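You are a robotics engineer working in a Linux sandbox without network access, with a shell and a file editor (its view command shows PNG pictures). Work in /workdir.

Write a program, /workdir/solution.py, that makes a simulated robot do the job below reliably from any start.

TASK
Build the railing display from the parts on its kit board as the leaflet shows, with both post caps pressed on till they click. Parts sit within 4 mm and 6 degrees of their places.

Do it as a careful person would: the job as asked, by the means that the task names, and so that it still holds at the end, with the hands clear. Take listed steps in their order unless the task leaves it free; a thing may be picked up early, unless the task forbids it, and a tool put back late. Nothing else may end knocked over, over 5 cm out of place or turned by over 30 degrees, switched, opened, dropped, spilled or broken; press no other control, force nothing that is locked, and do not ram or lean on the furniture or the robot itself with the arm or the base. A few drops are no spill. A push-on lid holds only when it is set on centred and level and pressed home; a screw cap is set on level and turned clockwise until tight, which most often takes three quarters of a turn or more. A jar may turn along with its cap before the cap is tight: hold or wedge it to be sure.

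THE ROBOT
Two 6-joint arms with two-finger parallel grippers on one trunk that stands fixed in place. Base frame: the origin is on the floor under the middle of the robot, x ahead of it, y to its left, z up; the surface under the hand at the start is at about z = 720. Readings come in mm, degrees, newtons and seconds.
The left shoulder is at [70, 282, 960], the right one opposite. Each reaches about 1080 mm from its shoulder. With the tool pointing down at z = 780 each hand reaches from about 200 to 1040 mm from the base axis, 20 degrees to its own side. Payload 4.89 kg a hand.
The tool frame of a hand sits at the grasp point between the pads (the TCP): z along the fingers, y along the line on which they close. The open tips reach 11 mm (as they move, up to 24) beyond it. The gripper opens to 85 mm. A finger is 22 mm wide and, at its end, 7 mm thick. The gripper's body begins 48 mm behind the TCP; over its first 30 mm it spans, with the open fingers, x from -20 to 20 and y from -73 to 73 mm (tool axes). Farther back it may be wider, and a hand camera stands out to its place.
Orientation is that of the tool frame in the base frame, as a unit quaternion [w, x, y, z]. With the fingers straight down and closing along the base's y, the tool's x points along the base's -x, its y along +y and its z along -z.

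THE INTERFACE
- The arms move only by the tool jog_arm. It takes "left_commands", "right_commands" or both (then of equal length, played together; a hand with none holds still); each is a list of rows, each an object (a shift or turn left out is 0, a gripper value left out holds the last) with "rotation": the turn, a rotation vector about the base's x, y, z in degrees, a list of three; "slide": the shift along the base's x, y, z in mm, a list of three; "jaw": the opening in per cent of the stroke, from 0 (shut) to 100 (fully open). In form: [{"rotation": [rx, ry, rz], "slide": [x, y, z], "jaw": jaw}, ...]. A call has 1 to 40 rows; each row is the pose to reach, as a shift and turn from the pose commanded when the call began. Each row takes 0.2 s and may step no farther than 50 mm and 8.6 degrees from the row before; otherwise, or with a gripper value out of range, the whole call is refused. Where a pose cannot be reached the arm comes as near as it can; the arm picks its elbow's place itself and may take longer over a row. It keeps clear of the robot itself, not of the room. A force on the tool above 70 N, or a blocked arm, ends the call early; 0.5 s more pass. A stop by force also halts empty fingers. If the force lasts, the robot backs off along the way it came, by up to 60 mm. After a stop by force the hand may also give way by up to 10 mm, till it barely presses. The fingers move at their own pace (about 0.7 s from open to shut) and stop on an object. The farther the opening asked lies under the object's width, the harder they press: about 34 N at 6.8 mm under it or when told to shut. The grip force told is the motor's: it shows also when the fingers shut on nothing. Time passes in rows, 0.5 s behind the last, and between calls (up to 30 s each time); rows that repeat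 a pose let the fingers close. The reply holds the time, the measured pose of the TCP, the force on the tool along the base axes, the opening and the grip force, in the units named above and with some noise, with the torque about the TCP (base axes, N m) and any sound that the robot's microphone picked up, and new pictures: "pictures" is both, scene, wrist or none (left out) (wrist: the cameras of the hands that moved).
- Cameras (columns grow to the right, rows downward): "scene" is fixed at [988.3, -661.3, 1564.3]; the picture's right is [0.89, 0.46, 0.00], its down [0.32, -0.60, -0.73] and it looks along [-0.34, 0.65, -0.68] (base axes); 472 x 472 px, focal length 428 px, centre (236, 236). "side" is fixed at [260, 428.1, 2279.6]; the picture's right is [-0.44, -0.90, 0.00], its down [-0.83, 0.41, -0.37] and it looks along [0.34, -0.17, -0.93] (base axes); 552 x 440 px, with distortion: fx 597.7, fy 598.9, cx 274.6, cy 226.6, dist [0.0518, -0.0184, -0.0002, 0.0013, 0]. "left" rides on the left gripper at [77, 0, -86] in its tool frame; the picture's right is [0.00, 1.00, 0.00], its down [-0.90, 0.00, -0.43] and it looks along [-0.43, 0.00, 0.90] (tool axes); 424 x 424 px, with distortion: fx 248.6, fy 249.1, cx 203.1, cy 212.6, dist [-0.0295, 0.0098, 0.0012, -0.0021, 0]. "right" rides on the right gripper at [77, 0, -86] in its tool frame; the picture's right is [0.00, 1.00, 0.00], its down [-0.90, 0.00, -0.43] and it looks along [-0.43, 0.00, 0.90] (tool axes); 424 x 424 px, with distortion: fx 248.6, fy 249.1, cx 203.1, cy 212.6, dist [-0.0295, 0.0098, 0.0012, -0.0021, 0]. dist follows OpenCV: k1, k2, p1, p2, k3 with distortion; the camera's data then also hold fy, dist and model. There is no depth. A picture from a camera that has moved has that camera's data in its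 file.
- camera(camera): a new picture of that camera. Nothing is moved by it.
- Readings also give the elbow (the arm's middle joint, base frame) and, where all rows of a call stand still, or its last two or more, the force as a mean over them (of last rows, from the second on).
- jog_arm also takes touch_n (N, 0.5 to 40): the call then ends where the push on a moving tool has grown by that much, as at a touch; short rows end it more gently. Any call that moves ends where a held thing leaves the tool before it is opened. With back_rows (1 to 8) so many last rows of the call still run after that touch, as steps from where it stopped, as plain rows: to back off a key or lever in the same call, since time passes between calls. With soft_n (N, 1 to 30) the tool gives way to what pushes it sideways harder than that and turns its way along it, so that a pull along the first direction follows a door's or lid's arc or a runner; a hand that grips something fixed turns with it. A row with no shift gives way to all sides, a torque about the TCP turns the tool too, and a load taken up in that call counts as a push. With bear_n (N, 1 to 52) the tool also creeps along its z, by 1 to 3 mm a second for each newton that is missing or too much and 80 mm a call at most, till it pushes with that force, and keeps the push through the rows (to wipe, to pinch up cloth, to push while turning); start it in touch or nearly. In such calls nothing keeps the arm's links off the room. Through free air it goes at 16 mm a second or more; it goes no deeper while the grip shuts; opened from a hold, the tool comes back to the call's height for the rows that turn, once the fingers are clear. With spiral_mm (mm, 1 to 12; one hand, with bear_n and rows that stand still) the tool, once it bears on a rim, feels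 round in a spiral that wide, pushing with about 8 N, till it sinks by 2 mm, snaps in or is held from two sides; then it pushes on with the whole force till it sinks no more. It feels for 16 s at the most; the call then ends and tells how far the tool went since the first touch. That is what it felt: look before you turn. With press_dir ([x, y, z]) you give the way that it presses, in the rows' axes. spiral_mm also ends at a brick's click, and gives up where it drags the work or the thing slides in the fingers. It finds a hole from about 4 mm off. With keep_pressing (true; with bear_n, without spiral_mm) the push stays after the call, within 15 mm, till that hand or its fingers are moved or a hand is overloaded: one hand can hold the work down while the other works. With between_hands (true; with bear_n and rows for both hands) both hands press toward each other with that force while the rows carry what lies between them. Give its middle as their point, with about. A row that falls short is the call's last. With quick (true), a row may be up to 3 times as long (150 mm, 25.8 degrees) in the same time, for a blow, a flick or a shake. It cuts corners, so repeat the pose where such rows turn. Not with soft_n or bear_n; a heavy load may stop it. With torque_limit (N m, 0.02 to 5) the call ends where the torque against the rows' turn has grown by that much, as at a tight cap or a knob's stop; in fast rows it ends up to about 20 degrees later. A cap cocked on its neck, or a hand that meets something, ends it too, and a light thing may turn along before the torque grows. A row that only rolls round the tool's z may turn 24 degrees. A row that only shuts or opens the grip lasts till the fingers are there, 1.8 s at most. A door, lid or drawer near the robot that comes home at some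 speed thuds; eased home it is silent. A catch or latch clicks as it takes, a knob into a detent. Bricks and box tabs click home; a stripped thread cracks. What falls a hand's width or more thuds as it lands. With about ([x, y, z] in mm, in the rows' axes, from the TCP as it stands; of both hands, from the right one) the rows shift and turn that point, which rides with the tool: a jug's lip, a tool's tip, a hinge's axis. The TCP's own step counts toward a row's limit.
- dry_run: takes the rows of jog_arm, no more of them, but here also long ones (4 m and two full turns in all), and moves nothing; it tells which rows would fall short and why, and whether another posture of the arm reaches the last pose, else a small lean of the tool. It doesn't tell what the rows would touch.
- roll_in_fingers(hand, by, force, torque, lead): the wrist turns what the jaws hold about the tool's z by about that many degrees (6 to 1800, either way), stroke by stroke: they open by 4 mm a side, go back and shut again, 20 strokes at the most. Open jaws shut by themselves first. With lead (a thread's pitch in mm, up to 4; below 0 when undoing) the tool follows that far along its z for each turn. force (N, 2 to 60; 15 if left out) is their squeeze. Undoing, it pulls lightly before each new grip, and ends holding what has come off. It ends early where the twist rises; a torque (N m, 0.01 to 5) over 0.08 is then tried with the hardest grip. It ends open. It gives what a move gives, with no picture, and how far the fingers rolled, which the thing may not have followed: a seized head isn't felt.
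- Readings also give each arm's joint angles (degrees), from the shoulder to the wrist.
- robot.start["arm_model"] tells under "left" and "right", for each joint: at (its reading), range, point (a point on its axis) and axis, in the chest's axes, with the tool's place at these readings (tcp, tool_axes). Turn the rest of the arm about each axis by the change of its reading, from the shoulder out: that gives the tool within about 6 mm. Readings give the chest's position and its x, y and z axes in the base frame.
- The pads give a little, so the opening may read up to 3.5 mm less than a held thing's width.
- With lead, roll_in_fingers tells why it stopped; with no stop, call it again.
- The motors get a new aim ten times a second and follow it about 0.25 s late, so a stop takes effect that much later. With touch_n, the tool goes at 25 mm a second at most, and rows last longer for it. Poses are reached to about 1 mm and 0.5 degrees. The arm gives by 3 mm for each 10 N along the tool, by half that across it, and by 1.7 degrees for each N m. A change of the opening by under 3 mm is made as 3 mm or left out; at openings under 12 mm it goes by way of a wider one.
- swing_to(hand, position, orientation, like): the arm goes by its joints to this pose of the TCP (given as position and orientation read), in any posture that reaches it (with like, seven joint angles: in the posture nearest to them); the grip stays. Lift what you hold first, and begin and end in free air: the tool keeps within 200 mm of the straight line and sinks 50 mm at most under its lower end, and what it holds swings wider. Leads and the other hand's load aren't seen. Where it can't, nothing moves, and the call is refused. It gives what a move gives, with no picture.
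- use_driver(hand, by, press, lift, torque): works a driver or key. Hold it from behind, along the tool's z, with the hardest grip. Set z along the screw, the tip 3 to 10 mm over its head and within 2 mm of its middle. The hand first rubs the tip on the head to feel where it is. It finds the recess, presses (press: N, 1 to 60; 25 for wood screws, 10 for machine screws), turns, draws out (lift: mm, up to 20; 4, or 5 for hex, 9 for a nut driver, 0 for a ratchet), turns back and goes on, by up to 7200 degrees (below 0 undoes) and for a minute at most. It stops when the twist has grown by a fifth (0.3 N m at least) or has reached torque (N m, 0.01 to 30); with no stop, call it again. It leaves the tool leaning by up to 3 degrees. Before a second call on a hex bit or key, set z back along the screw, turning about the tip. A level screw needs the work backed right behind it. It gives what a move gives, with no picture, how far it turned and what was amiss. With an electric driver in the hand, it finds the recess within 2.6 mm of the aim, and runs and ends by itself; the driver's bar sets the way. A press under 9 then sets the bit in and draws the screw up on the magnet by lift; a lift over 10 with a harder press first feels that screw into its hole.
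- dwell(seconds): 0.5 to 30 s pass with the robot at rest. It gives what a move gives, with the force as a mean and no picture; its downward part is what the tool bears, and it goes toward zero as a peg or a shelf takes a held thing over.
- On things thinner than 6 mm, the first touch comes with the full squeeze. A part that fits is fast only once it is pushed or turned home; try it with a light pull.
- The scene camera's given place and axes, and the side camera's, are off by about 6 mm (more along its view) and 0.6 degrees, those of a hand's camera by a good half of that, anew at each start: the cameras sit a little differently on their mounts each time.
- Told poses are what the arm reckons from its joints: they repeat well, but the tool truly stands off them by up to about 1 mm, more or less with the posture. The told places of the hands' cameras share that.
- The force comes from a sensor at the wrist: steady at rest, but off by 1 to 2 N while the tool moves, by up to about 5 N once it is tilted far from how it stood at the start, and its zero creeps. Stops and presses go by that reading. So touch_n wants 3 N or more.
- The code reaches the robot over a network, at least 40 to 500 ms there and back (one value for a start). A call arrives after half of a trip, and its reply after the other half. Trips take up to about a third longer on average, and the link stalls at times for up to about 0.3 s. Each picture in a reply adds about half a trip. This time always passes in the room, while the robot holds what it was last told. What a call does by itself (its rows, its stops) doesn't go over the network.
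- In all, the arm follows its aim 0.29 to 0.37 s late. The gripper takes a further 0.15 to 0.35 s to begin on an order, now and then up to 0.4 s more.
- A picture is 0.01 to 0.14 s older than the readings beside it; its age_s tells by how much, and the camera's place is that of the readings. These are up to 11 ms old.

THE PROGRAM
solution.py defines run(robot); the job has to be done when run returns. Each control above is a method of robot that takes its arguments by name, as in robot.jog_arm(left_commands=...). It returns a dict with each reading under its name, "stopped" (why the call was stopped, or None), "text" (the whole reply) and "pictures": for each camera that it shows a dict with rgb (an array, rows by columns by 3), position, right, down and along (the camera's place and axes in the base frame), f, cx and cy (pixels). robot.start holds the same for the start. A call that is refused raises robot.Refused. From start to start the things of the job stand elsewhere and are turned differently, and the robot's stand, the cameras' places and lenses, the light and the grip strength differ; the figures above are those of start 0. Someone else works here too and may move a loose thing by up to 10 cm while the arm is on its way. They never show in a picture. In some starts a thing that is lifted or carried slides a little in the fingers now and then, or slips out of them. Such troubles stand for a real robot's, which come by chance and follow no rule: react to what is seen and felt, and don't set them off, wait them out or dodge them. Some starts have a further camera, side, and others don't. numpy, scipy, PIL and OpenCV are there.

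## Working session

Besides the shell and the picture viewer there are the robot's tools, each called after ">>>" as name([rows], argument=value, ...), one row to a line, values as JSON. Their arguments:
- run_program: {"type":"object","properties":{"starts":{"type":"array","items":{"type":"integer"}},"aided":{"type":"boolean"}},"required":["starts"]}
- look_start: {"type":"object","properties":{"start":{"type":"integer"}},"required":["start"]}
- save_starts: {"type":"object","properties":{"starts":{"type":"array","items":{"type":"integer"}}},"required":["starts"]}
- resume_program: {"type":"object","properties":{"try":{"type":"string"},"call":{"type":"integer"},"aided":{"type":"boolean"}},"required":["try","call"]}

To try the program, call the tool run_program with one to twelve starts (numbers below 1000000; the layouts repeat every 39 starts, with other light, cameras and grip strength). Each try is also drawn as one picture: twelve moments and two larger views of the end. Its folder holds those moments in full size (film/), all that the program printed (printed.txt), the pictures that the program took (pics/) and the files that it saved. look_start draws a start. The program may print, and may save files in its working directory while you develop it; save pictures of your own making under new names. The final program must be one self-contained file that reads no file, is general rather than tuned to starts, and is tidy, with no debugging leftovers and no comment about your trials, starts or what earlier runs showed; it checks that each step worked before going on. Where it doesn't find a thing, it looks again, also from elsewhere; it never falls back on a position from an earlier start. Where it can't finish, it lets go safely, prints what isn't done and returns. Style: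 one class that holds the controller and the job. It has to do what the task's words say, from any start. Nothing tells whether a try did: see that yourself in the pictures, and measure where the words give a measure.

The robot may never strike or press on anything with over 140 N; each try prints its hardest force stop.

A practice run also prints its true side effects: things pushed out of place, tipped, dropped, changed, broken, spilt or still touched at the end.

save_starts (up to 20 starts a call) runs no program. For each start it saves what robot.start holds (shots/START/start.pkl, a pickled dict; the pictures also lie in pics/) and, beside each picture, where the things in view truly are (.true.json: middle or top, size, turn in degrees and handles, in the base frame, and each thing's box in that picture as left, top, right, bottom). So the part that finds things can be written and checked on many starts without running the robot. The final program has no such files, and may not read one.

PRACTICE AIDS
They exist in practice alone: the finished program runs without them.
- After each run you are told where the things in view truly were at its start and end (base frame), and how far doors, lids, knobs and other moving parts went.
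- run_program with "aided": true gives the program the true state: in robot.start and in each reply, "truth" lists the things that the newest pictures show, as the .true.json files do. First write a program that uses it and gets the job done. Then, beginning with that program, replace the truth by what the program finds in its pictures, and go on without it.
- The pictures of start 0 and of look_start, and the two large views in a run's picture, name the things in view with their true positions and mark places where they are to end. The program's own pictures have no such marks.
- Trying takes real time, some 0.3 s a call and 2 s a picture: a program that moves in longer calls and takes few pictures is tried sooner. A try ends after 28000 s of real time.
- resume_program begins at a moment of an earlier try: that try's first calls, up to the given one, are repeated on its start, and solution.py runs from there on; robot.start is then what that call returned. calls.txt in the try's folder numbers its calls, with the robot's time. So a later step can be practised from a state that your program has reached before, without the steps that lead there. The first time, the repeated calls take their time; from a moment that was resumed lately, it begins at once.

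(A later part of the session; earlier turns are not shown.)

```bash
cd /workdir && cat src/a_geometry.py src/b_parts.py
```

```text
"""Builds the railing display from the parts on its kit board.

The hand cameras are calibrated on the kit itself and every part is found by fitting the
edges of its model to the pictures.  A planner picks the hand, the grasp and, where one
grasp isn't enough, a place to set the part down.  Each part is measured again in the
fingers, lowered by touch while the other hand watches, and then checked in new pictures.

Lengths are in mm and angles in degrees.  A pose is a 4 x 4 matrix.  "Site" axes have their
origin under the middle of the display's base, x away from the robot and y along the base.
"""
from collections import Counter
from contextlib import suppress
from functools import lru_cache
from itertools import product, takewhile
from types import SimpleNamespace as Record

import cv2
import numpy as np
from scipy.sparse.csgraph import dijkstra
from scipy.spatial.transform import Rotation

# ---------------------------------------------------------------------------- poses

DOWN = np.diag([-1.0, 1.0, -1.0])
UP = np.array([0.0, 0.0, 1.0])
norm = np.linalg.norm


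def rot(axis, degrees):
    """Rotation matrices about the x, y or z axis."""
    angle = np.radians(np.asarray(degrees, float))
    i = "xyz".index(axis)
    j, k = (i + 1) % 3, (i + 2) % 3
    turn = np.zeros(angle.shape + (3, 3))
    turn[..., i, i] = 1
    turn[..., j, j] = turn[..., k, k] = np.cos(angle)
    turn[..., k, j] = np.sin(angle)
    turn[..., j, k] = -np.sin(angle)
    return turn


def pose(place=(0, 0, 0), turn=np.eye(3)):
    place, turn = np.asarray(place, float), np.asarray(turn, float)
    frame = np.zeros(np.broadcast_shapes(place.shape[:-1], turn.shape[:-2]) + (4, 4))
    frame[..., :3, :3], frame[..., :3, 3], frame[..., 3, 3] = turn, place, 1
    return frame


def inverse(frame):
    back = np.swapaxes(frame[..., :3, :3], -1, -2)
    return pose(-(back @ frame[..., :3, 3:])[..., 0], back)


def apply(frame, points):
    return np.asarray(points, float) @ frame[:3, :3].T + frame[:3, 3]


def unit(vectors):
    return vectors / (norm(vectors, axis=-1, keepdims=True) + 1e-12)


def nudge(frame, twist, pivot):
    """The pose after a turn about the pivot (twist[3:]) and a shift (twist[:3])."""
    turn = Rotation.from_rotvec(twist[3:], degrees=True).as_matrix()
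    return pose(pivot - turn @ pivot + twist[:3], turn) @ frame


def twist_between(start, end, point=(0, 0, 0)):
    """How a point that rides on a pose shifts, and how the pose turns, from start to end."""
    turn = Rotation.from_matrix(end[:3, :3] @ start[:3, :3].T).as_rotvec(degrees=True)
    return np.r_[apply(end, point) - apply(start, point), turn]


def straight(start, end, step):
    """Poses on the straight way to the end, at most step mm and 6 degrees apart."""
    twist = twist_between(start, end)
    count = int(max(norm(twist[:3]) / step, norm(twist[3:]) / 6)) + 1
    return np.array([nudge(start, twist * (i + 1) / count, start[:3, 3]) for i in range(count)])


def angle_between(a, b):
    return np.degrees(np.arccos(np.clip(np.sum(unit(a) * unit(b), -1), -1, 1)))


# ---------------------------------------------------------------------------- solids
# A solid is a box with rounded edges, kept as one row of 16 numbers:
# its axes (9), its middle (3), its half sizes (3) and the radius that is added all round.


def solid(middle, half, turn=np.eye(3), radius=0.0):
    middle, turn = np.asarray(middle, float), np.asarray(turn, float)
    row = np.zeros(np.broadcast_shapes(middle.shape[:-1], turn.shape[:-2]) + (16,))
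    row[..., :9] = turn.reshape(turn.shape[:-2] + (9,))
    row[..., 9:12], row[..., 12:15], row[..., 15] = middle, half, radius
    return row


def block(low, high):
    return solid(np.add(low, high) / 2, np.abs(np.subtract(high, low)) / 2)


def capsule(start, end, radius):
    axis = unit(end - start)
    side = unit(np.cross(axis, [0.31, 0.53, 0.79]))
    half = norm(end - start, axis=-1, keepdims=True) / 2 * UP
    return solid((start + end) / 2, half, np.stack([side, np.cross(axis, side), axis], -1), radius)


def unpack(solids):
    axes = solids[..., :9].reshape(solids.shape[:-1] + (3, 3))
    return axes, solids[..., 9:12], solids[..., 12:15], solids[..., 15]


def placed(frames, solids):
    """The solids moved to one pose, or to each of many."""
    axes, middle, half, radius = unpack(solids)
    turn = frames[..., None, :3, :3]
    middle = (turn @ middle[..., None])[..., 0] + frames[..., None, :3, 3]
    return solid(middle, half, turn @ axes, radius)


def padded(solids, room):
    return solids + room * np.eye(16)[15]


def separation(first, second):
    """Gaps between pairs of solids along their best separating axis; negative on overlap."""
    axes_a, middle_a, a, radius_a = unpack(first)
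    axes_b, middle_b, b, radius_b = unpack(second)
    turn = np.swapaxes(axes_a, 1, 2) @ axes_b
    size = np.abs(turn)
    shift = np.einsum("nij,ni->nj", axes_a, middle_b - middle_a)
    faces_a = np.abs(shift) - a - np.einsum("nij,nj->ni", size, b)
    faces_b = np.abs(np.einsum("nij,ni->nj", turn, shift)) - b - np.einsum("nij,ni->nj", size, a)
    i, j = [1, 2, 0], [2, 0, 1]
    across = (np.abs(shift[:, j, None] * turn[:, i] - shift[:, i, None] * turn[:, j])
              - a[:, i, None] * size[:, j] - a[:, j, None] * size[:, i]
              - b[:, None, i] * size[:, :, j] - b[:, None, j] * size[:, :, i])
    length = np.sqrt(np.maximum(1 - turn ** 2, 1e-9))
    edges = np.where(length > 0.03, across / length, -np.inf).max((1, 2))
    return np.maximum(np.maximum(faces_a.max(1), faces_b.max(1)), edges) - radius_a - radius_b


def bounds(solids):
    axes, middle, half, radius = unpack(solids)
    reach = (np.abs(axes) @ half[..., None])[..., 0] + radius[..., None]
    return middle - reach, middle + reach


def gaps(bodies, obstacles, limit=40.0):
    """For poses x solids: how far each solid is from the nearest obstacle, up to the limit."""
    flat = bodies.reshape(-1, 16)
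    result = np.full(len(flat), limit)
    if len(flat) and len(obstacles):
        (low, high), (their_low, their_high) = bounds(flat), bounds(obstacles)
        near = np.ones((len(flat), len(obstacles)), bool)
        for k in range(3):
            near &= low[:, None, k] < their_high[:, k] + limit
            near &= high[:, None, k] > their_low[:, k] - limit
        rows, columns = np.nonzero(near)
        for start in range(0, len(rows), 20000):
            i, j = rows[start:start + 20000], columns[start:start + 20000]
            np.minimum.at(result, i, separation(flat[i], obstacles[j]))
    return result.reshape(bodies.shape[:-1])


def hidden(points, eye, solids, inset=0.3):
    """Which points have a solid between them and the eye."""
    if not len(points):
        return np.zeros(0, bool)
    axes, middle, half, radius = unpack(solids)
    half = half + 0.9 * radius[:, None] - inset
    centre = points.mean(0)
    sight = capsule(eye, centre, norm(points - centre, axis=1).max())
    near = separation(np.broadcast_to(sight, solids.shape), solid(middle, half, axes)) < 0
    axes, middle, half = axes[near], middle[near], half[near, None]
    start = (points - middle[:, None]) @ axes
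    way = (eye - points) @ axes + 1e-9
    first, second = (-half - start) / way, (half - start) / way
    enter = np.maximum(np.minimum(first, second).max(2), 0)
    leave = np.minimum(np.maximum(first, second).min(2), 0.95)
    return (enter < leave).any(0)


# ---------------------------------------------------------------------------- the robot

HANDS = ("left", "right")
OTHER = {"left": "right", "right": "left"}
MIRROR = {"left": np.diag([1.0, -1.0, 1.0, 1.0]), "right": np.eye(4)}
SHOULDER = np.array([60.0, -420.0, 960.0])
UPPER_ARM, FOREARM, SIDE_STEP, WRIST, TOOL = 425.0, 392.0, 134.0, 100.0, 242.0
JOINT_LOW = np.array([-120.0, -50.0, 16.0, -55.0, 22.0, -170.0])
JOINT_HIGH = np.array([120.0, 100.0, 150.0, 260.0, 158.0, 170.0])
CAMERA_PLACE, CAMERA_SLANT = np.array([77.0, 0.0, -86.0]), 25.5
STROKE = 85.0


def arm_points(joints):
    """Shoulder, elbow, three wrist points and the tool's turn for the right arm's joints."""
    swing, lift, elbow, nod, tilt, roll = np.moveaxis(np.asarray(joints, float), -1, 0)
    plane, pitch = rot("z", swing), lift + elbow - nod
    shoulder = SHOULDER + 0 * plane[..., 0]
    middle = shoulder + UPPER_ARM * (plane @ rot("y", lift))[..., 2]
    first = middle + FOREARM * (plane @ rot("y", lift + elbow))[..., 2]
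    second = first + SIDE_STEP * plane[..., 1]
    wrist = plane @ rot("y", pitch)
    turn = wrist @ rot("x", 90 - tilt) @ DOWN @ rot("z", roll)
    return shoulder, middle, first, second, second + WRIST * wrist[..., 0], turn


def tool_pose(hand, joints):
    *_, wrist, turn = arm_points(joints)
    return MIRROR[hand] @ pose(wrist + TOOL * turn[..., 2], turn) @ MIRROR[hand]


def solve_arm(hand, tools):
    """Joint angles for tool poses, and by how many degrees they stay inside their limits."""
    tools = MIRROR[hand] @ tools @ MIRROR[hand]
    x, y, z = np.moveaxis(tools[..., :3, 3] - TOOL * tools[..., :3, 2] - SHOULDER, -1, 0)
    radius = np.maximum(np.hypot(x, y), SIDE_STEP)
    swing = np.arctan2(y, x) - np.arcsin(SIDE_STEP / radius)
    turn = rot("z", -np.degrees(swing)) @ tools[..., :3, :3] @ DOWN
    pitch = np.arctan2(turn[..., 0, 2], turn[..., 2, 2])
    tilt = np.arccos(np.clip(-turn[..., 1, 2], -1, 1))
    roll = -np.arctan2(turn[..., 1, 0], turn[..., 1, 1])
    out = np.sqrt(radius ** 2 - SIDE_STEP ** 2) - WRIST * np.cos(pitch)
    up = z + WRIST * np.sin(pitch)
    bend = (out ** 2 + up ** 2 - UPPER_ARM ** 2 - FOREARM ** 2) / (2 * UPPER_ARM * FOREARM)
    elbow = np.arccos(np.clip(bend, -1, 1))
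    lift = np.arctan2(out, up) - np.arctan2(FOREARM * np.sin(elbow), UPPER_ARM + FOREARM * np.cos(elbow))
    joints = np.degrees(np.stack([swing, lift, elbow, lift + elbow - pitch, tilt, roll], -1))
    return joints, joint_room(joints)


def joint_room(joints):
    return np.minimum(joints - JOINT_LOW, JOINT_HIGH - joints).min(-1)


def fingertip(opening):
    """How far the tips reach beyond the TCP: they swing forward as they close."""
    return np.sqrt(57.15 ** 2 - (opening / 2 - 5) ** 2) - 32.1


def gripper_solids(narrow, wide):
    """Two fingers that sweep between two openings, then their links, the palm and the camera."""
    tip, rear = fingertip(narrow), fingertip(wide)
    fingers, links = [], []
    for side in (1, -1):
        inner, outer = side * narrow / 2, side * wide / 2
        fingers.append(block((-11, inner, rear - 38), (11, outer + side * 13, tip)))
        for start, end, width, thickness in (
                ((side * 12.7, -76), (outer + side * 8, rear - 41), 19.5, 7),
                ((side * 61, -64 - wide / 4), (outer + side * 21, rear - 43), 14, 10)):
            along = np.r_[0, np.subtract(end, start)]
            links.append(solid(np.r_[0, np.add(start, end) / 2], (width, thickness, norm(along) / 2 + 4),
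                               rot("x", -np.degrees(np.arctan2(along[1], along[2])))))
    body = [block((-19, -42, -102), (19, 42, -48)), block((-56, -20, -120), (-30, 20, -81)),
            solid((82.5, 0, -98), (14, 15, 13), rot("y", -CAMERA_SLANT)),
            solid((55, 0, -115), (20, 6, 5), rot("y", -CAMERA_SLANT)),
            solid((0, 0, -200), (0, 0, 68), radius=41)]
    return np.array(fingers + links + body)


def link_solids(hand, joints):
    """Capsules round the wrist, the forearm, the elbow and the upper arm."""
    shoulder, elbow, first, second, third, _ = (
        point * np.diag(MIRROR[hand])[:3] for point in arm_points(joints))
    side, ahead = unit(second - first), unit(third - second)
    return np.stack([capsule(second - 25 * ahead, third, 46), capsule(first - 25 * side, second, 50),
                     capsule(elbow, first, 43), capsule(elbow + 15 * side, elbow + 138 * side, 60),
                     capsule(shoulder + 138 * side, elbow + 138 * side, 65)], -2)
from a_geometry import *  # BUILD


# ---------------------------------------------------------------------------- the kit


def ring(half_x, half_y, z, centre=(0, 0)):
    return np.array([(centre[0] + i * half_x, centre[1] + j * half_y, z)
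                     for i, j in ((1, -1), (1, 1), (-1, 1), (-1, -1))], float)


def circle(radius, z, centre=(0, 0), count=20):
    return rot("z", np.arange(count) * 360 / count)[:, :, 0] * radius + (*centre, z)


def loft(rings, colour, spacing=6.0):
    """Sample points on the edges of a surface that is stretched over rings.

    The first and the last ring only close the surface.  Each sample holds its place, its
    edge's direction, the ways across both faces that meet there, whether the edge shows
    only as an outline, and its colour.
    """
    samples = []
    count = len(rings[0])

    def edge(start, end, one, other, smooth):
        pieces = int(np.clip(round(norm(end - start) / spacing), 1, 24))
        for share in (np.arange(pieces) + 0.5) / pieces:
            samples.append(np.r_[start + share * (end - start), unit(end - start), one, other, smooth, colour])

    for k, i in product(range(1, len(rings) - 1), range(count)):
        here, above, below, j = rings[k], rings[k + 1], rings[k - 1], (i + 1) % count
        middle = here[i] + here[j]
        edge(here[i], here[j], (above[i] + above[j] - middle) / 2, (below[i] + below[j] - middle) / 2, False)
        if k < len(rings) - 2 and abs(above[i, 2] - here[i, 2]) > 3:
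            edge(above[i], here[i], here[j] - here[i], here[i - 1] - here[i], count > 4)
    return np.array(samples)


def stack(levels, colour, centre=(0, 0), outline=ring, spacing=6.0):
    """The edges of a closed body from its cross sections (half sizes, then height)."""
    rings = [outline(*level, centre) for level in levels]
    lid = [np.roll(rings[k], len(rings[k]) // 2, 0) for k in (0, -1)]
    return loft([lid[0], *rings, lid[1]], colour, spacing)


def tube(outer, inner, height, colour):
    rings = [ring(inner, inner, 0), ring(outer, outer, 0), ring(outer, outer, height), ring(inner, inner, height)]
    walls = [placed(pose(turn=rot("z", turn)), block((inner, -outer, 0), (outer, outer, height))[None])[0]
             for turn in (0, 90, 180, 270)]
    return loft(rings + rings[:2], colour), walls


def hole(radius, wall, z, depth, colour, centre=(0, 0)):
    return loft([circle(radius + wall, z, centre), circle(radius, z, centre), circle(radius, z - depth, centre)], colour)


def turns(count, flip_height=None):
    """Poses that map a body onto itself: turns about z and, if given a height, end over end."""
    spins = pose(turn=rot("z", np.arange(count) * 360 / count))
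    if flip_height is None:
        return spins
    return np.concatenate([spins, spins @ pose((0, 0, flip_height), rot("x", 180))])


def shape(name, colour, size, edges, solids, symmetry, shade=None, **more):
    """A model.  Its origin is under its middle; shade stands in for solids in sight tests."""
    edges = np.concatenate(edges)
    return Record(name=name, colour=colour, size=np.array(size, float), middle=np.array([0, 0, size[2] / 2]),
                  points=edges[:, :3], tangents=edges[:, 3:6], across=edges[:, 6:12].reshape(-1, 2, 3),
                  smooth=edges[:, 12] > 0, colours=edges[:, 13].astype(int), solids=np.array(solids),
                  shade=np.array(solids if shade is None else shade), symmetry=symmetry, **more)


WHITE, BLACK, CEDAR, SILVER, WALNUT, PINE = range(6)
PLATE, POST_TOP, POST_Y, HOLE_PITCH = 28.0, 138.0, 170.0, 47.0
BOARD_THICKNESS, BOARD_MIDDLE, BOARD_HALF = 11.0, np.array([-45.0, 0.0]), np.array([155.0, 500.0])
RACK_MIDDLE = np.array([-55.0, -370.0])
HOLES = HOLE_PITCH * np.arange(-2, 3)


def base_shape():
    edges = [stack([(70, 220, 0), (70, 220, PLATE)], WALNUT),
             stack([(4.9, PLATE), (4.9, PLATE + 10), (2.8, PLATE + 14)], SILVER, outline=circle)[::2]]
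    solids = [block((-70, -220, 0), (70, 220, PLATE)), block((-4, -4, PLATE), (4, 4, PLATE + 14))]
    shade = solids[:1]
    for y in (POST_Y, -POST_Y):
        edges.append(stack([(24.3, 24.3, PLATE), (24.3, 24.3, POST_TOP - 4), (20.3, 20.3, POST_TOP)], SILVER, (0, y)))
        solids.append(block((-24.3, y - 24.3, PLATE), (24.3, y + 24.3, POST_TOP)))
        shade.append(block((-24.3, y - 24.3, PLATE), (24.3, y + 24.3, POST_TOP - 4)))
    board = stack([(*BOARD_HALF, -BOARD_THICKNESS), (*BOARD_HALF, 0)], PINE, BOARD_MIDDLE)
    fixed = [block((*BOARD_MIDDLE - BOARD_HALF, -BOARD_THICKNESS), (*BOARD_MIDDLE + BOARD_HALF, 0)),
             block((*RACK_MIDDLE - (19, 118), 0), (*RACK_MIDDLE + (19, 118), 30))]
    return shape("base", WALNUT, (140, 440, PLATE), edges + [board], solids + fixed, turns(1), shade + fixed)


def collar_shape():
    edges, walls = tube(37, 29.7, 18, WHITE)
    return shape("collar", WHITE, (74, 74, 18), [edges], walls, turns(4))


def sleeve_shape():
    edges, walls = tube(28, 25, 220, WHITE)
    edges, brackets = [edges], []
    for z in (41, 171):
        for y, half, height in ((0, 15.8, 4), (17.8, 2, 18), (-17.8, 2, 18)):
            edges.append(stack([(9, half, z), (9, half, z + height)], BLACK, (37, y), spacing=4))
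            brackets.append(block((28, y - half, z), (46, y + half, z + height)))
    return shape("sleeve", WHITE, (56, 56, 220), edges, walls + brackets, turns(1))


def support_shape():
    rings = [circle(5.5, 0), circle(11.8, 0), circle(11.8, 45), circle(5.5, 45)]
    edges = loft(rings + rings[:2], WHITE, 4)
    edges = edges[(edges[:, 12] == 0) | (norm(edges[:, :2], axis=1) > 6)]
    return shape("support", WHITE, (23.6, 23.6, 45), [edges], [block((-11, -11, 0), (11, 11, 45))],
                 turns(24, 45), [block((-8, -8, 0), (8, 8, 45))])


def rail_shape(name, colour, height, through):
    edges = [stack([(140.5, 15, 0), (140.5, 15, height)], colour)]
    holes = np.concatenate([hole(8.6, 6, height, 20, colour, (x, 0)) for x in HOLES])
    edges.append(holes)
    if through:
        under = holes.copy()
        under[:, :12] *= np.tile([1, -1, -1], 4)
        under[:, 2] += height
        edges.append(under)
    return shape(name, colour, (281, 30, height), edges, [block((-140.5, -15, 0), (140.5, 15, height))], turns(2))


def baluster_shape():
    edges = stack([(6.3, 0), (7.7, 3), (7.7, 143), (6.3, 146)], BLACK, outline=circle)
    from_middle = np.abs(edges[:, 2] - 73)
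    edges = edges[(edges[:, 12] > 0) & (from_middle < 70) | (from_middle > 72.9)]
    return shape("baluster", BLACK, (15.6, 15.6, 146), [edges], [block((-7.5, -7.5, 0), (7.5, 7.5, 146))],
                 turns(24, 146), [block((-4.5, -4.5, 0), (4.5, 4.5, 146))])


def hand_rail_shape():
    edges = [stack([(140.5, 24, 12), (140.5, 24, 23), (137.5, 21, 26)], CEDAR)]
    solids = [block((-140.5, -24, 12), (140.5, 24, 26))]
    for y in (19.9, -19.9):
        flange = stack([(119, 4.1, 0), (119, 4.1, 12)], CEDAR, (0, y))
        edges.append(flange[flange[:, 2] < 11.9])
        solids.append(block((-119, y - 4.1, 0), (119, y + 4.1, 12)))
    slab = edges[0]
    slab[:, 12] = slab[:, 2] > 24
    edges[0] = slab[(slab[:, 2] > 22) | (np.abs(slab[:, 0]) > 119)]
    shade = [block((-140.5, -24, 12), (140.5, 24, 23)), *solids[1:]]
    return shape("hand rail", CEDAR, (281, 48, 26), edges, solids, turns(2), shade)


def cap_shape():
    edges = stack([(21, 21, 0), (24.4, 24.4, 4), (24.4, 24.4, 10), (30, 30, 10), (30, 30, 20.5), (16, 16, 34)],
                  BLACK, spacing=5)
    core = [block((-30, -30, 10), (30, 30, 20.5)), block((-24.4, -24.4, 4), (24.4, 24.4, 10))]
    return shape("cap", BLACK, (60, 60, 34), [edges], core + [block((-22, -22, 0), (22, 22, 34))], turns(4),
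                 core + [block((-16, -16, 0), (16, 16, 34))])


def leaflet_shape():
    """The sheet on its stand, in axes along the sheet."""
    solids = [block((0, -210, -2), (8, 210, 310)), block((0, -210, 60), (40, 210, 310)), block((0, -210, 150), (90, 210, 310))]
    return shape("leaflet", WHITE, (1, 420, 308), [stack([(0.3, 210, 0), (0.3, 210, 308)], WHITE)], solids, turns(1))


BASE, COLLAR, SLEEVE, SUPPORT = base_shape(), collar_shape(), sleeve_shape(), support_shape()
BOTTOM_RAIL, GUIDE_RAIL = rail_shape("bottom rail", WHITE, 30, False), rail_shape("guide rail", SILVER, 22, True)
BALUSTER, HAND_RAIL, CAP, LEAFLET = baluster_shape(), hand_rail_shape(), cap_shape(), leaflet_shape()
POSTS = BASE.shade[1:3]

# The furniture round the kit, in site axes.
TABLE_LOW, TABLE_HIGH = np.array([-230.0, -615.0]), np.array([327.0, 617.0])
ROOM = np.array([
    block((*TABLE_LOW, -700), (*TABLE_HIGH, -BOARD_THICKNESS)),
    block((338, -1500, -700), (500, 1000, 1500)),                  # wall behind
    block((-1500, 668, -700), (500, 900, 1500)),                   # wall on the left
    block((-1500, 640, -700), (-35, 900, 1500)),                   # door
    block((-286, -1500, -700), (327, -633, 151)),                  # workbench
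    block((-372, -850, 100), (-245, -680, 280)),                   # the vice's jaws and handle,
    block((-245, -810, 100), (-155, -710, 235)),                   # its anvil
    block((-245, -850, 100), (-145, -670, 175))])                  # and its foot
```

```bash
cd /workdir && cat src/e_plan.py
```

```text
from d_search import *  # BUILD


# ---------------------------------------------------------------------------- planning

# The room that fingers, finger links, palm, camera, wrist and arm links must have.
CLOSE_MARGINS = np.array([1.8] * 2 + [3] * 4 + [4, 4, 6, 6, 8] + [12] * 5)
TRAVEL_MARGINS = np.array([14] * 11 + [18] * 5)
BACK_OFF, FINGER_PLAY = 70.0, 12.0

# Where the pads may lie on a part: the half length and the height range of the pinched faces,
# then the places along them and up them at which the pads are tried.
ALONG_RAILS = (-100, -70, -35, 0, 35, 70, 100)
GRIP_FACES = {
    "collar": (37, (0, 18), (-27, -14, 0, 14, 27), (10, 14, 17)),
    "sleeve": (28, (0, 220), (-14, 0, 14), (14, 80, 110, 140, 200, 208)),
    "support": (3, (0, 45), (-4, 0, 4), (10, 16, 22, 29, 35)),
    "bottom rail": (140, (0, 30), ALONG_RAILS, (15, 20, 24)),
    "guide rail": (140, (0, 22), ALONG_RAILS, (13, 17, 23)),
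    "baluster": (3, (0, 146), (-4, 0, 4), (2, 5, 8, 30, 73, 116, 138, 141, 144)),
    "hand rail": (119, (0, 23), ALONG_RAILS, (13, 17, 23)),
    "cap": (30, (10, 20.5), (-14, 0, 14), (12, 15, 18))}


def jaw_widths(model):
    """A part's width between the pads, and the opening with which the fingers pass it."""
    return model.size[1], min(model.size[1] + FINGER_PLAY, STROKE)


@lru_cache(maxsize=None)
def grasps_of(name):
    """Poses of the tool in a part's axes, each with its cost and the middle and spread of its contact."""
    model = MODELS[name]
    half, (low, high), alongs, heights = GRIP_FACES[name]
    tip = fingertip(model.size[1])
    pad = np.array([(x, 0, tip - z) for x in range(-10, 11, 2) for z in range(1, 37, 2)], float)
    rows = []
    for along, height, pitch, roll in product(alongs, heights, range(0, 360, 15), (0, 180)):
        frame = pose((along, 0, height), rot("y", pitch) @ DOWN @ rot("z", roll)) @ pose((0, 0, 9 - tip))
        contact = apply(frame, pad)
        contact = contact[(np.abs(contact[:, 0]) < half) & (contact[:, 2] > low) & (contact[:, 2] < high)]
        if len(contact) >= (14 if half < 5 else 28):
            spread = np.sqrt(contact.var(0).sum())
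            for side in pose(turn=rot("z", [0, 90] if model is SLEEVE else [0])):
                rows.append((side @ frame, apply(side, contact.mean(0)), spread, 8 / spread + abs(along) / (2 * half + 30)))
    frames, contacts, spreads, costs = map(np.array, zip(*rows))
    gripper = gripper_solids(*jaw_widths(model))
    gripper[:2, 13] -= 0.6
    margins = np.r_[0, 0, CLOSE_MARGINS[2:11]]
    fits = np.all([(gaps(placed(frames @ pose((0, 0, -back)), gripper), model.solids) > margins).all(1)
                   for back in (0, 20, 45)], 0)
    return Record(frames=frames[fits], contacts=contacts[fits], spreads=spreads[fits], costs=costs[fits])


def clearance(hand, tools, gripper, obstacles, margins):
    """By how much the arm keeps its margins at each pose of the tool."""
    bodies = np.concatenate([placed(tools, gripper), link_solids(hand, solve_arm(hand, tools)[0])], 1)
    return (gaps(bodies, obstacles, margins.max() + 8) - margins).min(1)


def way_costs(hand, model, frames, way, obstacles, slack):
    """What it costs the arm to move a part along a way; the fingers shut or open at its first pose."""
    narrow, wide = jaw_widths(model)
    stops = [way[0], *(frame for start, end in zip(way, way[1:]) for frame in straight(start, end, 35))]
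    checks = [(stop, 0, (narrow, narrow)) for stop in stops[:0:-1]]
    checks = [(way[0], 0, (narrow, wide)), *checks, *((way[0], share * BACK_OFF, (wide, wide)) for share in (0.3, 1))]
    first, room = solve_arm(hand, way[0] @ frames)
    alive = np.nonzero(room > -4 * slack)[0]
    for stop, back, _ in checks[1:]:
        joints, more = solve_arm(hand, stop @ frames[alive] @ pose((0, 0, -back)))
        room[alive] = np.where(np.abs(joints - first[alive]).max(1) < 90, np.minimum(room[alive], more), -90)
        alive = alive[room[alive] > -4 * slack]
    spare = np.full(len(frames), 8.0)
    for stop, back, openings in checks:
        tools = stop @ frames[alive] @ pose((0, 0, -back))
        spare[alive] = np.minimum(spare[alive], clearance(hand, tools, gripper_solids(*openings), obstacles, CLOSE_MARGINS))
        alive = alive[spare[alive] > -slack]
    costs = np.full(len(frames), np.inf)
    costs[alive] = (2 / (1.5 + spare[alive]) + 8 / (4 + np.maximum(room[alive], 0))
                    + 0.4 * (1 + frames[alive, :3, 2] @ way[0][2, :3]))
    return costs


def grasp_costs(hand, model, grasps, ways, obstacles, flips=False, slack=0.0):
    """For each grasp the least cost over the ways and the part's equal turns, with that way and turn.

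    A part is stood on its head only where flips are allowed, and then unwillingly.
    """
    twins = model.symmetry[(model.symmetry[:, 2, 2] > 0) | flips]
    frames = (twins[:, None] @ grasps.frames).reshape(-1, 4, 4)
    arms = np.einsum("tij,nj->tni", twins[:, :3, :3], model.middle - grasps.contacts).reshape(-1, 3)
    costs = []
    for way in ways:
        sag = np.abs(np.sum(np.cross(arms, way[0][2, :3]) * frames[:, :3, 1], 1)).reshape(len(twins), -1)
        costs.append(way_costs(hand, model, frames, way, obstacles, slack).reshape(len(twins), -1)
                     + sag * model.size.max() / (2500 * grasps.spreads) + 1.5 * (twins[:, 2, 2:3] < 0)
                     + 0.04 * way[0][2, 3] - 0.04 * min(other[0][2, 3] for other in ways))
    costs = np.concatenate(costs)
    way, twin = np.divmod(costs.argmin(0), len(twins))
    return Record(costs=costs.min(0), way=way, twin=twins[twin])


def lifted(frame):
    """The way straight up from a pose."""
    return np.array([frame, pose(45 * UP) @ frame])


def way_out(thing, obstacles):
    """The way straight up from where a part is, far enough to free it from what is round it."""
    frames = pose(np.outer((45, 85, 125, 165), UP)) @ thing.pose
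    free = gaps(placed(frames, thing.shape.solids), obstacles, 10).min(1) > 5
    return np.array([thing.pose, frames[free.argmax()]])


def stages(model, site, obstacles):
    """Poses in which a part can wait on flat ground within reach: the freest in each stretch of the table."""
    stands = [np.eye(3)]
    if model is SLEEVE:
        stands += [rot("x", 180), rot("x", 90), rot("x", -90), rot("y", -90)]
    elif model is BALUSTER:
        stands = [rot("x", 90)]
    grid = flat_grid((-200, -540), (100, 540))[::3, ::4].reshape(-1, 3)
    tall, frames = obstacles[bounds(obstacles)[1][:, 2] > site[2, 3] + 1], []
    for stand in stands:
        for heading in rot("z", np.arange(0, 360 / min(len(model.symmetry), 4) if stand[2, 2] > 0.5 else 360, 30)):
            stance = resting(model, heading @ stand, 0)
            box = grid[:, None] + 1.1 * np.concatenate([corners(model, stance, share) for share in (0, 1)])
            levels = ground_level(box)
            flat = (np.ptp(levels, axis=1) == 0) & (box[..., 0] > TABLE_LOW[0] + 15).all(1)
            spots = grid[flat] + levels[flat, :1] * UP
            body = placed(site @ pose(spots) @ stance, model.solids)
            room = gaps(body, tall, 60).min(1)
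            merits = np.where(room > 16, room - 0.1 * spots[:, 0] - 0.02 * np.abs(spots[:, 1]), -np.inf)
            stretch = np.digitize(spots[:, 1], (-220, 220))
            for number in np.unique(stretch[merits > -np.inf]):
                frames.append(site @ pose(spots[np.where(stretch == number, merits, -np.inf).argmax()]) @ stance)
    return frames


def joint_path(hand, start, end, step=25.0):
    """Joint angles on the straight way between two postures, about step mm of the tool apart."""
    coarse = tool_pose(hand, np.linspace(start, end, 9))
    length = norm(np.diff(coarse[:, :3, 3], axis=0), axis=1).sum() + 2.0 * np.abs(end - start)[3:].max()
    return np.linspace(start, end, int(length / step) + 2)


def eased_rows(hand, start, end):
    """Tool poses between two postures, slow at both ends and within the limits of a row."""
    for count in range(2, 400):
        share = np.linspace(0, 1, count + 1)
        tools = tool_pose(hand, start + np.outer(share - 0.11 * np.sin(2 * np.pi * share), end - start))
        turn = Rotation.from_matrix(tools[1:, :3, :3] @ np.swapaxes(tools[:-1, :3, :3], 1, 2)).magnitude()
        if norm(np.diff(tools[:, :3, 3], axis=0), axis=1).max() < 42 and np.degrees(turn.max()) < 7.6:
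            break
    return tools[1:]


def detours(hand, joints):
    """Postures above a posture, and drawn back toward the shoulder, through which a way may lead."""
    tool = tool_pose(hand, joints)
    home = unit((np.diag(MIRROR[hand])[:3] * SHOULDER - tool[:3, 3]) * (1, 1, 0))
    shifts = [up * UP + back * home for up, back in product((0, 70, 150, 260), (0, 90, 200))][1:]
    postures, room = solve_arm(hand, np.array([pose(shift) @ tool for shift in shifts] + [tool @ pose((0, 0, -90))]))
    return list(postures[room > 0])


def plan_travel(hand, start, end, gripper, groups):
    """Postures that lead from start to end clear of several groups of obstacles, or None.

    The gripper's solids may be followed by those of its load.  Next to both ends, where the
    arm may have less room, the room only has to grow.  The shortest way through a net of
    postures is checked leg by leg; blocked legs are struck out, and the net grows as needed.
    """
    margins = np.r_[TRAVEL_MARGINS[:11], np.full(len(gripper) - 11, 12), TRAVEL_MARGINS[11:]]

    def room_at(joints):
        tools = tool_pose(hand, joints)
        bodies = np.concatenate([placed(tools, gripper), link_solids(hand, joints)], 1)
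        return tools[:, :3, 3], np.hstack([gaps(bodies, group, margins.max()) - margins for group in groups])

    ends, end_room = room_at(np.array([start, end]))

    def clear(joints):
        places, room = room_at(joints)
        growth = np.interp(norm(places - ends[:, None], axis=2), (0, 30, 90, 1090), (0, 3, 8, 158))
        needed = (end_room[:, None] - 1 + growth[..., None]).min(0)
        return (room >= np.minimum(needed, 0) - 1e-6).all(1)

    random, checked = np.random.default_rng(0), {}
    nodes, more = np.array([start, end]), np.array(detours(hand, start) + detours(hand, end) + [end])
    for spread in (8, 15, 25, 25):
        nodes = np.concatenate([nodes, more[clear(more)]])
        steps = np.abs(nodes[:, None] - nodes) * (1, 1, 1, 0.6, 0.6, 0.4)
        lengths = norm(steps, axis=2) ** 1.1 + 15
        for _ in range(300):
            for leg in [leg for leg, free in checked.items() if not free]:
                lengths[leg] = lengths[leg[::-1]] = 0
            before, route = dijkstra(lengths, indices=1, return_predecessors=True)[1], [0]
            while route[-1] > 1 or route == [0]:
                route.append(before[route[-1]])
            if route[-1] < 0:
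                break
            for leg in map(tuple, np.sort(list(zip(route, route[1:])))):
                if leg not in checked:
                    checked[leg] = clear(joint_path(hand, *nodes[list(leg)], 12)).all()
                if not checked[leg]:
                    break
            else:
                return nodes[route]
        pairs = nodes[random.integers(len(nodes), size=(2, 60))]
        more = pairs[0] + (pairs[1] - pairs[0]) * random.random((60, 1)) ** 3 + random.normal(0, spread, (60, 6))
        more = more[joint_room(more) > 0]
    return None


def tool_turns(pitches):
    return np.array([rot("z", heading) @ rot("y", -pitch) @ DOWN for heading in range(0, 360, 15) for pitch in pitches])


def fingertip_poses(point):
    """Tool poses in which the lowest part of the shut fingers rests on the point."""
    turn = tool_turns(range(-45, 46, 15))
    tips = np.outer(-9 * np.sign(turn[:, 2, 0].round(3)), (1, 0, 0)) + fingertip(0) * UP
    return pose(point - np.einsum("nij,nj->ni", turn, tips), turn)


def viewpoints(target, distances):
    """Tool poses whose camera has the target well in view, with the cameras' places."""
    turn = tool_turns(range(-90, 61, 15))
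    ray = turn @ rot("y", 11 - CAMERA_SLANT)[:, 2]
    eyes = np.concatenate([target - distance * ray for distance in distances])
    turn = np.tile(turn, (len(distances), 1, 1))
    return pose(eyes - turn @ CAMERA_PLACE, turn), eyes


# ---------------------------------------------------------------------------- the leaflet


def building_steps():
    """The steps in their order.

    Each has the part's place in site axes, ways to it from the last pose backward (as forward
    shift, rise and turn), points on earlier parts that it has to meet, the force with which it
    is lowered and, for a sleeve, the collar that it goes into.
    """
    steps = []

    def add(model, place, turn, ways, meets=(), push=9.0, inside=None):
        goal = pose(place, rot("z", turn))
        steps.append(Record(shape=model, goal=goal, ways=ways, meets=meets, push=push, inside=inside, thing=None))
        return steps[-1]

    sides = (POST_Y, -POST_Y)
    collars = [add(COLLAR, (0, y, PLATE), 0, [[(0, rise, 0), (0, rise + 6, 0), (0, 120, 0)] for rise in (0, 3)], push=5.0) for y in sides]
    sleeves = [add(SLEEVE, (0, y, PLATE), -90 * np.sign(y), [[(0, 0, 0), (0, 118, 0)]], inside=collar)
               for y, collar in zip(sides, collars)]
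    add(SUPPORT, (0, 0, PLATE), 0, [[(0, 0, 0), (0, 24, 0)]])
    rails = []
    for model, z in ((BOTTOM_RAIL, 73), (GUIDE_RAIL, 203)):
        swings = [[(0, 0, 0), (0, 22, 0), (0, 22, turn), (-110, 35, turn)] for turn in (24, -24)]
        rails.append(add(model, (0, 0, z), 90, swings, [(sleeve, (37, 0, z - PLATE), 1) for sleeve in sleeves]))
    for y in HOLES[::-1]:
        add(BALUSTER, (0, y, 78), 0, [[(0, rise, 0), (0, 154, 0)] for rise in (14, 18, 22)], [(rail, (y, 0, 22), 1) for rail in rails], 6.0)
    add(HAND_RAIL, (0, 0, 213), 90, [[(0, 0, 0), (0, 31, 0)]],
        [(sleeve, (28, 0, 215), (0, 1, 0)) for sleeve in sleeves] + [(rails[1], (x, 0, 22), (1, 0, 1)) for x in (119, -119)])
    for y, sleeve in zip(sides, sleeves):
        add(CAP, (0, y, 238), 0, [[(0, 6, 0), (0, 20, 0)]], [(sleeve, corner, 1) for corner in ring(25, 25, 220)], 5.0)
    return steps


def seat(step, site):
    """Where a step's part belongs, given where the parts that it meets have come to sit."""
    goal = site @ step.goal
    slopes, misses = [np.diag([0.01] * 3 + [0.05] * 3)], [np.zeros(6)]
    for earlier, point, weight in filter(lambda meeting: meeting[0].thing, step.meets):
        planned = apply(site @ earlier.goal, point)
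        weight = np.broadcast_to(weight, 3)
        slopes.append(weight[:, None] * np.c_[np.eye(3), np.radians(np.cross(planned - goal[:3, 3], np.eye(3)))])
        misses.append(weight * (apply(earlier.thing.pose, point) - planned))
    return nudge(goal, np.linalg.lstsq(np.vstack(slopes), np.concatenate(misses), rcond=None)[0], goal[:3, 3])


def way_poses(step, site, way):
    goal = seat(step, site)
    return np.array([nudge(goal, np.r_[site[:3, 0] * ahead + goal[:3, 2] * rise, turn * UP], goal[:3, 3])
                     for ahead, rise, turn in way])


def misfit(thing, goal):
    """How far a part's edges are from where they belong, given that its equal turns don't count."""
    points = thing.shape.points
    return min(norm(apply(twin, points) - apply(goal, points), axis=1).max() for twin in thing.pose @ thing.shape.symmetry)


def corners(model, frame, share=1.0):
    """The corners of a part's box at a share of its height."""
    return apply(frame, ring(*model.size[:2] / 2, share * model.size[2]))
```

```bash
cd /workdir && sed -n 1,360p src/f_job.py
```

```text
from e_plan import *  # BUILD


# ---------------------------------------------------------------------------- the job

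PARKED = {"left": pose((520, 450, 1100), DOWN), "right": pose((480, -400, 1150), DOWN)}
# Where the hands look from: the TCP in site axes, its heading and its forward pitch.
SURVEY = {"left": [(-90, -100, 340, -35, 15), (-140, 130, 340, 0, 0), (-70, 170, 330, 45, 20), (-10, 390, 330, 70, 0),
                   (-130, 480, 330, 0, 0), (-50, 510, 320, -70, 5)],
          "right": [(-140, -480, 380, 0, 0), (-90, -400, 380, -70, 5), (-60, -530, 380, 75, 0), (10, -420, 360, 10, 20),
                    (-130, -230, 350, 0, 5), (-40, -170, 350, 20, 30)]}
# Standard deviations of a part's pose: held fast or slid in the fingers (tool axes), and where it was last seen.
HELD, SLID = np.array([1, 0.8, 1, 0.5, 0.7, 0.5]), np.array([6, 0.8, 6, 0.6, 7, 0.6])
AS_SEEN, AS_SEEN_FLAT = np.array([2, 2, 2, 1.5, 1.5, 2]), np.array([2, 2, 0.4, 0.1, 0.1, 2])
SETBACKS, ROUNDS, EXCHANGE_COST = 8, 100, 3.0
SEATED, IN_PLACE, FAR_OFF, ARM_GAP = 2.5, 4.5, 50.0, 22.0


class Setback(Exception):
    """Something didn't go as planned; the step may be tried again."""


class RailingBuilder:
    """Drives the arms and the cameras through the steps of the leaflet."""

    def __init__(self, robot):
        self.robot, self.reading = robot, robot.start
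        self.mounts = {camera: Record(pose=np.eye(4)) for camera in (*HANDS, "scene")}
        self.pine = dict.fromkeys(self.mounts, PINE_TINT)
        self.steps, self.base, self.things = building_steps(), None, []
        self.load, self.grip = dict.fromkeys(HANDS), dict.fromkeys(HANDS)
        self.lost, self.setbacks, self.clicked, self.doubts = [], 0, False, []
        self.random = np.random.default_rng(0)

    # ------------------------------------------------------------------------ where things are

    @property
    def site(self):
        return self.base.pose

    def tool(self, hand):
        w, x, y, z = self.reading[hand + "_orientation"]
        return pose(self.reading[hand + "_position"], Rotation.from_quat([x, y, z, w]).as_matrix())

    def joints(self, hand):
        return np.delete(self.reading[hand + "_joint angles"], 2)

    def opening(self, hand):
        return float(np.clip(self.reading[hand + "_grip_width"], 0, STROKE))

    def gripper(self, hand):
        return gripper_solids(self.opening(hand), self.opening(hand))

    def arm(self, hand):
        return np.concatenate([placed(self.tool(hand), self.gripper(hand)), link_solids(hand, self.joints(hand))])

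    def others(self, *excepted):
        """The base, and after it all parts but the given ones."""
        return [self.base] + [thing for thing in self.things if not any(thing is other for other in excepted)]

    def scenery(self, *excepted):
        return np.concatenate([placed(self.site, ROOM), solids_of(self.others(*excepted))])

    def other_arm(self, hand):
        return padded(self.arm(OTHER[hand]), ARM_GAP)

    def below(self, height):
        """The space in front of the robot up to a height over the board, as an obstacle."""
        return placed(self.site, block((-400, -2000, -700), (2000, 2000, height))[None])

    def obstacles(self, hand):
        return np.concatenate([self.scenery(self.load[hand]), self.other_arm(hand)])

    def loose(self, model=None):
        return [thing for thing in self.things
                if not thing.seated and not thing.holder and (model is None or thing.shape is model)]

    def missing(self):
        names = [LEAFLET.name] + [step.shape.name for step in self.steps]
        for thing in self.things:
            names.remove(thing.shape.name)
        return [MODELS[name] for name in names]

    def lacks(self, model):
        return any(other is model for other in self.missing())

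    def forget(self, thing):
        self.things = self.others(thing)[1:]
        self.lost.append(thing)

    def due(self, model=None):
        """The first step that is still to do, of all or of those for one kind of part."""
        return next((step for step in self.steps if not step.thing and (model is None or step.shape is model)), None)

    def to_come(self, step=None):
        """The solids of the parts that are still to be put in, up to a step."""
        earlier = takewhile(lambda other: other is not step, self.steps)
        return solids_of([make_thing(other.shape, self.site @ other.goal) for other in earlier if not other.thing])

    def busy_hand(self):
        return next((hand for hand in HANDS if self.load[hand]), None)

    # ------------------------------------------------------------------------ moving

    def jog(self, hand, rows, **options):
        """One call of the arm; afterwards the load is where the hand is, unless it has been lost."""
        try:
            self.reading = self.robot.jog_arm(**{hand + "_commands": rows}, **options)
        except self.robot.Refused as refusal:
            raise Setback(f"a move was refused: {refusal}") from refusal
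        self.clicked |= any(word in str(self.reading.get("heard")) for word in ("snap", "click"))
        thing = self.load[hand]
        if thing:
            thing.pose = self.tool(hand) @ self.grip[hand]
            if self.opening(hand) < thing.shape.size[1] - 6:
                self.load[hand] = None
                self.forget(thing)
                raise Setback(f"the {thing.shape.name} slipped out of the fingers")
        return self.reading["stopped"]

    def play(self, hand, tools, **options):
        """Takes the tool through the poses and tells why it stopped short, if it did."""
        for first in range(0, len(tools), 40):
            twists = [twist_between(self.tool(hand), tool).tolist() for tool in tools[first:first + 40]]
            stopped = self.jog(hand, [{"slide": twist[:3], "rotation": twist[3:]} for twist in twists], **options)
            if stopped:
                return stopped
        return None

    def slide(self, hand, tool, step=20, **options):
        return self.play(hand, straight(self.tool(hand), tool, step), **options)

    def set_jaw(self, hand, opening):
        self.jog(hand, [{"jaw": 100 * opening / STROKE}])

    def route(self, hand, tool, more=np.zeros((0, 16))):
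        """Postures that lead a hand with its load to a pose, or None."""
        joints, room = solve_arm(hand, tool)
        body = self.gripper(hand)
        if room < -8 or clearance(hand, tool[None], body, self.other_arm(hand), CLOSE_MARGINS)[0] < 0:
            return None
        if self.load[hand]:
            body = np.concatenate([body, placed(self.grip[hand], self.load[hand].shape.solids)])
        groups = [self.scenery(self.load[hand]), self.other_arm(hand), self.below(50), more]
        return plan_travel(hand, self.joints(hand), joints, body, groups)

    def follow(self, hand, route):
        if route is None:
            raise Setback(f"there is no clear way for the {hand} hand")
        rows = np.concatenate([eased_rows(hand, start, end) for start, end in zip(route, route[1:])])
        stopped = self.play(hand, rows)
        if not stopped and norm(twist_between(self.tool(hand), rows[-1])) > 2.5:
            stopped = self.slide(hand, rows[-1])
        if stopped or norm(twist_between(self.tool(hand), rows[-1])) > 5:
            raise Setback(f"the {hand} hand fell short: {stopped}")

    def travel(self, hand, tool):
        """Takes a hand to a pose; if the other one bars the way, that one is parked first."""
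        route = self.route(hand, tool)
        if route is None:
            self.follow(OTHER[hand], self.route(OTHER[hand], PARKED[OTHER[hand]]))
            route = self.route(hand, tool)
        self.follow(hand, route)

    def park(self, hand):
        if norm(twist_between(self.tool(hand), PARKED[hand])) > 10:
            self.travel(hand, PARKED[hand])

    # ------------------------------------------------------------------------ looking

    def view(self, camera, picture=None):
        """A new picture, ready for fitting."""
        picture = picture or self.robot.camera(camera=camera)["pictures"][camera]
        robot = np.concatenate([self.arm(hand)[:8 if hand == camera else None] for hand in HANDS])
        view = make_view(picture, camera, self.mounts[camera], robot)
        if self.base:
            balance(view, self.site, solids_of(self.others(), "shade"), self.pine[camera])
            self.pine[camera] = view.pine
        return view

    def look_at(self, hand, points, distance, apart, more=np.zeros((0, 16))):
        """Moves a free hand to where its camera sees the points, and not along the directions in apart."""
        target = points.mean(0)
        tools, eyes = viewpoints(target, distance + np.array([0, 50, 100, 160, 240]))
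        joints, room = solve_arm(hand, tools)
        tools, eyes, joints = tools[room > 5], eyes[room > 5], joints[room > 5]
        obstacles = np.concatenate([self.obstacles(hand), more])
        free = clearance(hand, tools, self.gripper(hand), obstacles, TRAVEL_MARGINS + 6) > 0
        tools, eyes, joints = tools[free], eyes[free], joints[free]
        screens = np.concatenate([solids_of(self.others(), "shade"), placed(self.site, ROOM), self.arm(OTHER[hand])])
        rays = unit(target - eyes)
        crossing = (tools[:, 1, 3] - self.tool(OTHER[hand])[1, 3]) * MIRROR[hand][1, 1]
        costs = (3 * np.mean([hidden(eyes, point, screens) for point in points], 0) + norm(eyes - target, axis=1) / 250
                 + np.abs(joints - self.joints(hand)).max(1) / 250 + np.abs(angle_between(rays, -UP) - 40) / 60
                 + sum(np.maximum(rays @ unit(ray), 0) ** 4 for ray in apart) + np.maximum(crossing, 0) / 200)
        for best in costs.argsort()[:4]:
            route = self.route(hand, tools[best], more)
            if route is not None:
                self.follow(hand, route)
                return self.view(hand)
        return None

    def find_base(self):
        """Finds the base in the first pictures or, failing that, with the hands held out elsewhere."""
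        views = [self.view(camera, self.robot.start["pictures"].get(camera)) for camera in self.mounts]
        for place in ((640, 230, 1130), (640, 430, 1130), (560, 60, 1150), None):
            base = search_base(views)
            if base.support > 0.55:
                self.base = base
                return
            if place:
                self.slide("left", pose(place, DOWN), 30)
                views = [self.view(camera) for camera in self.mounts]
        raise Setback("the display's base is nowhere to be seen")

    def survey(self, shift=(0, 0, 0), turn=0):
        """Pictures of the whole table from both hands, which stay above all that may stand on it."""
        views = []
        for hand in HANDS:
            self.park(OTHER[hand])
            self.set_jaw(hand, STROKE)
            for *place, heading, pitch in SURVEY[hand]:
                tool = self.site @ pose(np.add(place, shift), rot("z", heading + turn) @ rot("y", -pitch) @ DOWN)
                homeward = unit((np.diag(MIRROR[hand])[:3] * SHOULDER - tool[:3, 3]) * (1, 1, 0))
                tools = pose(np.outer(np.arange(0, 400, 10), homeward)) @ tool
                free = clearance(hand, tools, self.gripper(hand), self.obstacles(hand), TRAVEL_MARGINS + 15) > 0
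                tool = tools[(free & (solve_arm(hand, tools)[1] > 6)).argmax()]
                route = self.route(hand, tool, self.below(245))
                if route is not None:
                    self.follow(hand, route)
                    views.append(self.view(hand))
        return views

    def calibrate(self, views, reaches):
        """Fits the base, the parts and the cameras' mounts together."""
        unknowns = [free_pose(self.base, RESTING)]
        unknowns[0].start = pose((0, 0, TABLE_Z + BOARD_THICKNESS - self.site[2, 3])) @ self.site
        unknowns += [free_pose(thing, LOOSE) for thing in self.things]
        errors = [unknown(self.mounts[hand], "pose", MOUNT_ERROR, (0, 0, 0)) for hand in HANDS]
        errors += [unknown(view, "drift", ARM_ERROR, view.told[:3, 3]) for view in views]
        for error in errors:
            error.start = np.eye(4)
        fit(views, self.others(), unknowns + errors, [], reaches)

    def take_stock(self):
        """Finds the base and every part, and calibrates the hand cameras on them."""
        self.find_base()
        views = self.survey()
        self.calibrate(views, COARSE_TO_FINE)
        self.search(views)
        self.calibrate(views, FINE)
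        if self.missing():
            self.find_missing()

    def search(self, views, lost=None, **stretch):
        """Adds to the known parts those missing ones that the pictures show.

        Balusters are looked for in their rack first, and a lost part under where it last was.
        """
        if self.lacks(LEAFLET):
            self.things += search_leaflet(views, self.site, self.others())
        for y in HOLES:
            if self.lacks(BALUSTER):
                frame = self.site @ pose((*RACK_MIDDLE + (0, y), 0))
                thing = best_fit(views, BALUSTER, [frame], self.others(), np.array([2, 2, 0.5, 1, 1, 1]), FINE)
                if merit(thing) > 0.55 and thing.seen > 40 and clash(thing, self.site, self.things) < 30:
                    self.things.append(thing)
        if lost and self.lacks(lost.shape):
            thing = best_fit(views, lost.shape, pose(np.outer(np.arange(12, -160, -12), UP)) @ lost.pose, self.others())
            if merit(thing) > 0.62 and thing.seen > 40 and clash(thing, self.site, self.others()) < 30:
                self.things.append(thing)
        self.things += search([model for model in self.missing() if model is not LEAFLET],
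                              views, self.site, self.others(), **stretch)

    def search_round(self, lost):
        """Looks from three sides at the stretch of the table where a part was lost."""
        spot = np.clip(apply(inverse(self.site), middle_of(lost))[:2], TABLE_LOW + 40, TABLE_HIGH - 40)
        points = apply(self.site, circle(90, 30, spot, 8))
        hand = "left" if spot[1] > -200 else "right"
        self.park(OTHER[hand])
        self.set_jaw(hand, STROKE)
        views = []
        for _ in range(3):
            views += filter(None, [self.look_at(hand, points, 370, [view.told[:3, 2] for view in views], self.below(230))])
        if views:
            self.review(views)
            self.search(views, lost, low=np.maximum(spot - 220, TABLE_LOW - 20), high=np.minimum(spot + 220, TABLE_HIGH))

    def search_table(self):
        """Checks the known parts and looks for the missing ones all over the table, from new places."""
        views = self.survey(self.random.uniform((-35, -45, 0), (35, 45, 20)), self.random.uniform(-30, 30))
        self.review(views)
        self.search(views)

    def find_missing(self):
        """Looks for parts where they were lost, and then everywhere."""
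        for _ in range(3):
            if self.lost and self.missing():
                self.search_round(self.lost.pop(0))
        for _ in range(2):
            if self.missing():
                self.search_table()
        self.lost = []

    def review(self, views, wanted=None):
        """Fits the loose parts anew and strikes off those that have left; a wanted part must show clearly."""
        for thing in self.loose():
            sigma = AS_SEEN_FLAT if np.abs(thing.pose[2, :3]).max() > np.cos(np.radians(0.6)) else AS_SEEN
            check = best_fit(views, thing.shape, [thing.pose], self.others(thing), sigma, (6, 4, 3, 2))
            least_seen, least_merit = (25, TRUSTED) if thing is wanted and not self.setbacks else (50, 0.3)
            if check.seen > least_seen and merit(check) < least_merit:
                self.forget(thing)
            elif check.seen > 50 and merit(check) > TRUSTED:
                thing.pose = check.pose

    def measure(self, views, thing, belief):
        """Fits a part together with the seated ones, so that errors of the arms and cameras cancel."""
        near = [other for other in self.others(thing)[1:] if other.seated]
        unknowns = [belief] + [free_pose(other, NEARLY) for other in near]
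        unknowns += [unknown(view, "drift", ARM_ERROR, view.told[:3, 3]) for view in views]
        fit(views, [thing, self.base, *near], unknowns, self.others(thing, *near)[1:], FINE)

    def measure_grip(self, hand, views):
        """Finds out how the load sits in the fingers; it counts as slid or turned only if that fits clearly better."""
        thing, tool = self.load[hand], self.tool(hand)
        pads = apply(tool, 8 * UP)

        def belief(item, sigma):
            return free_pose(item, sigma, tool[:3, :3], apply(inverse(item.pose), pads))

        def fitted(frame, sigma):
            rival = make_thing(thing.shape, frame)
            fit(views, [rival], [belief(rival, sigma)], self.others(thing))
            return rival

        held, slid = fitted(thing.pose, HELD), fitted(thing.pose, SLID)
        if merit(slid) < 0.55:
            slips = [(x, 0, z, 0, turn, 0) for x, z, turn in product((-8, 0, 8), (-8, 0, 8), (-24, -12, 0, 12, 24))]
            slips += [(x, 0, 0, 0, 0, 0) for x in range(-108, 109, 12) if abs(x) < thing.shape.size[0] / 2]
            slid = likeliest([slid] + [fitted(tool @ nudge(self.grip[hand], np.array(slip, float), 8 * UP), SLID) for slip in slips])
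        best = slid if merit(slid) > merit(held) + 0.08 else held
        if thing.shape is SLEEVE:
            best = likeliest([fitted(frame, HELD) for frame in best.pose @ look_alikes(SLEEVE)], lead=4)
        if merit(best) > 0.35:
            thing.pose = best.pose
            self.measure(views, thing, belief(thing, HELD))
            self.grip[hand] = inverse(tool) @ thing.pose

    # ------------------------------------------------------------------------ choosing

    def ways(self, step):
        return [way_poses(step, self.site, way) for way in step.ways]

    def leeway(self):
        """How far the margins of a plan may be cut; it grows with each setback."""
        return min(0.3 * self.setbacks, 0.9)

    def stage_values(self, model, thing=None):
        """Places where a part can wait for its step, what each costs to go on from, and what each grasp costs then."""
        step, grasps = self.due(model), grasps_of(model.name)
```

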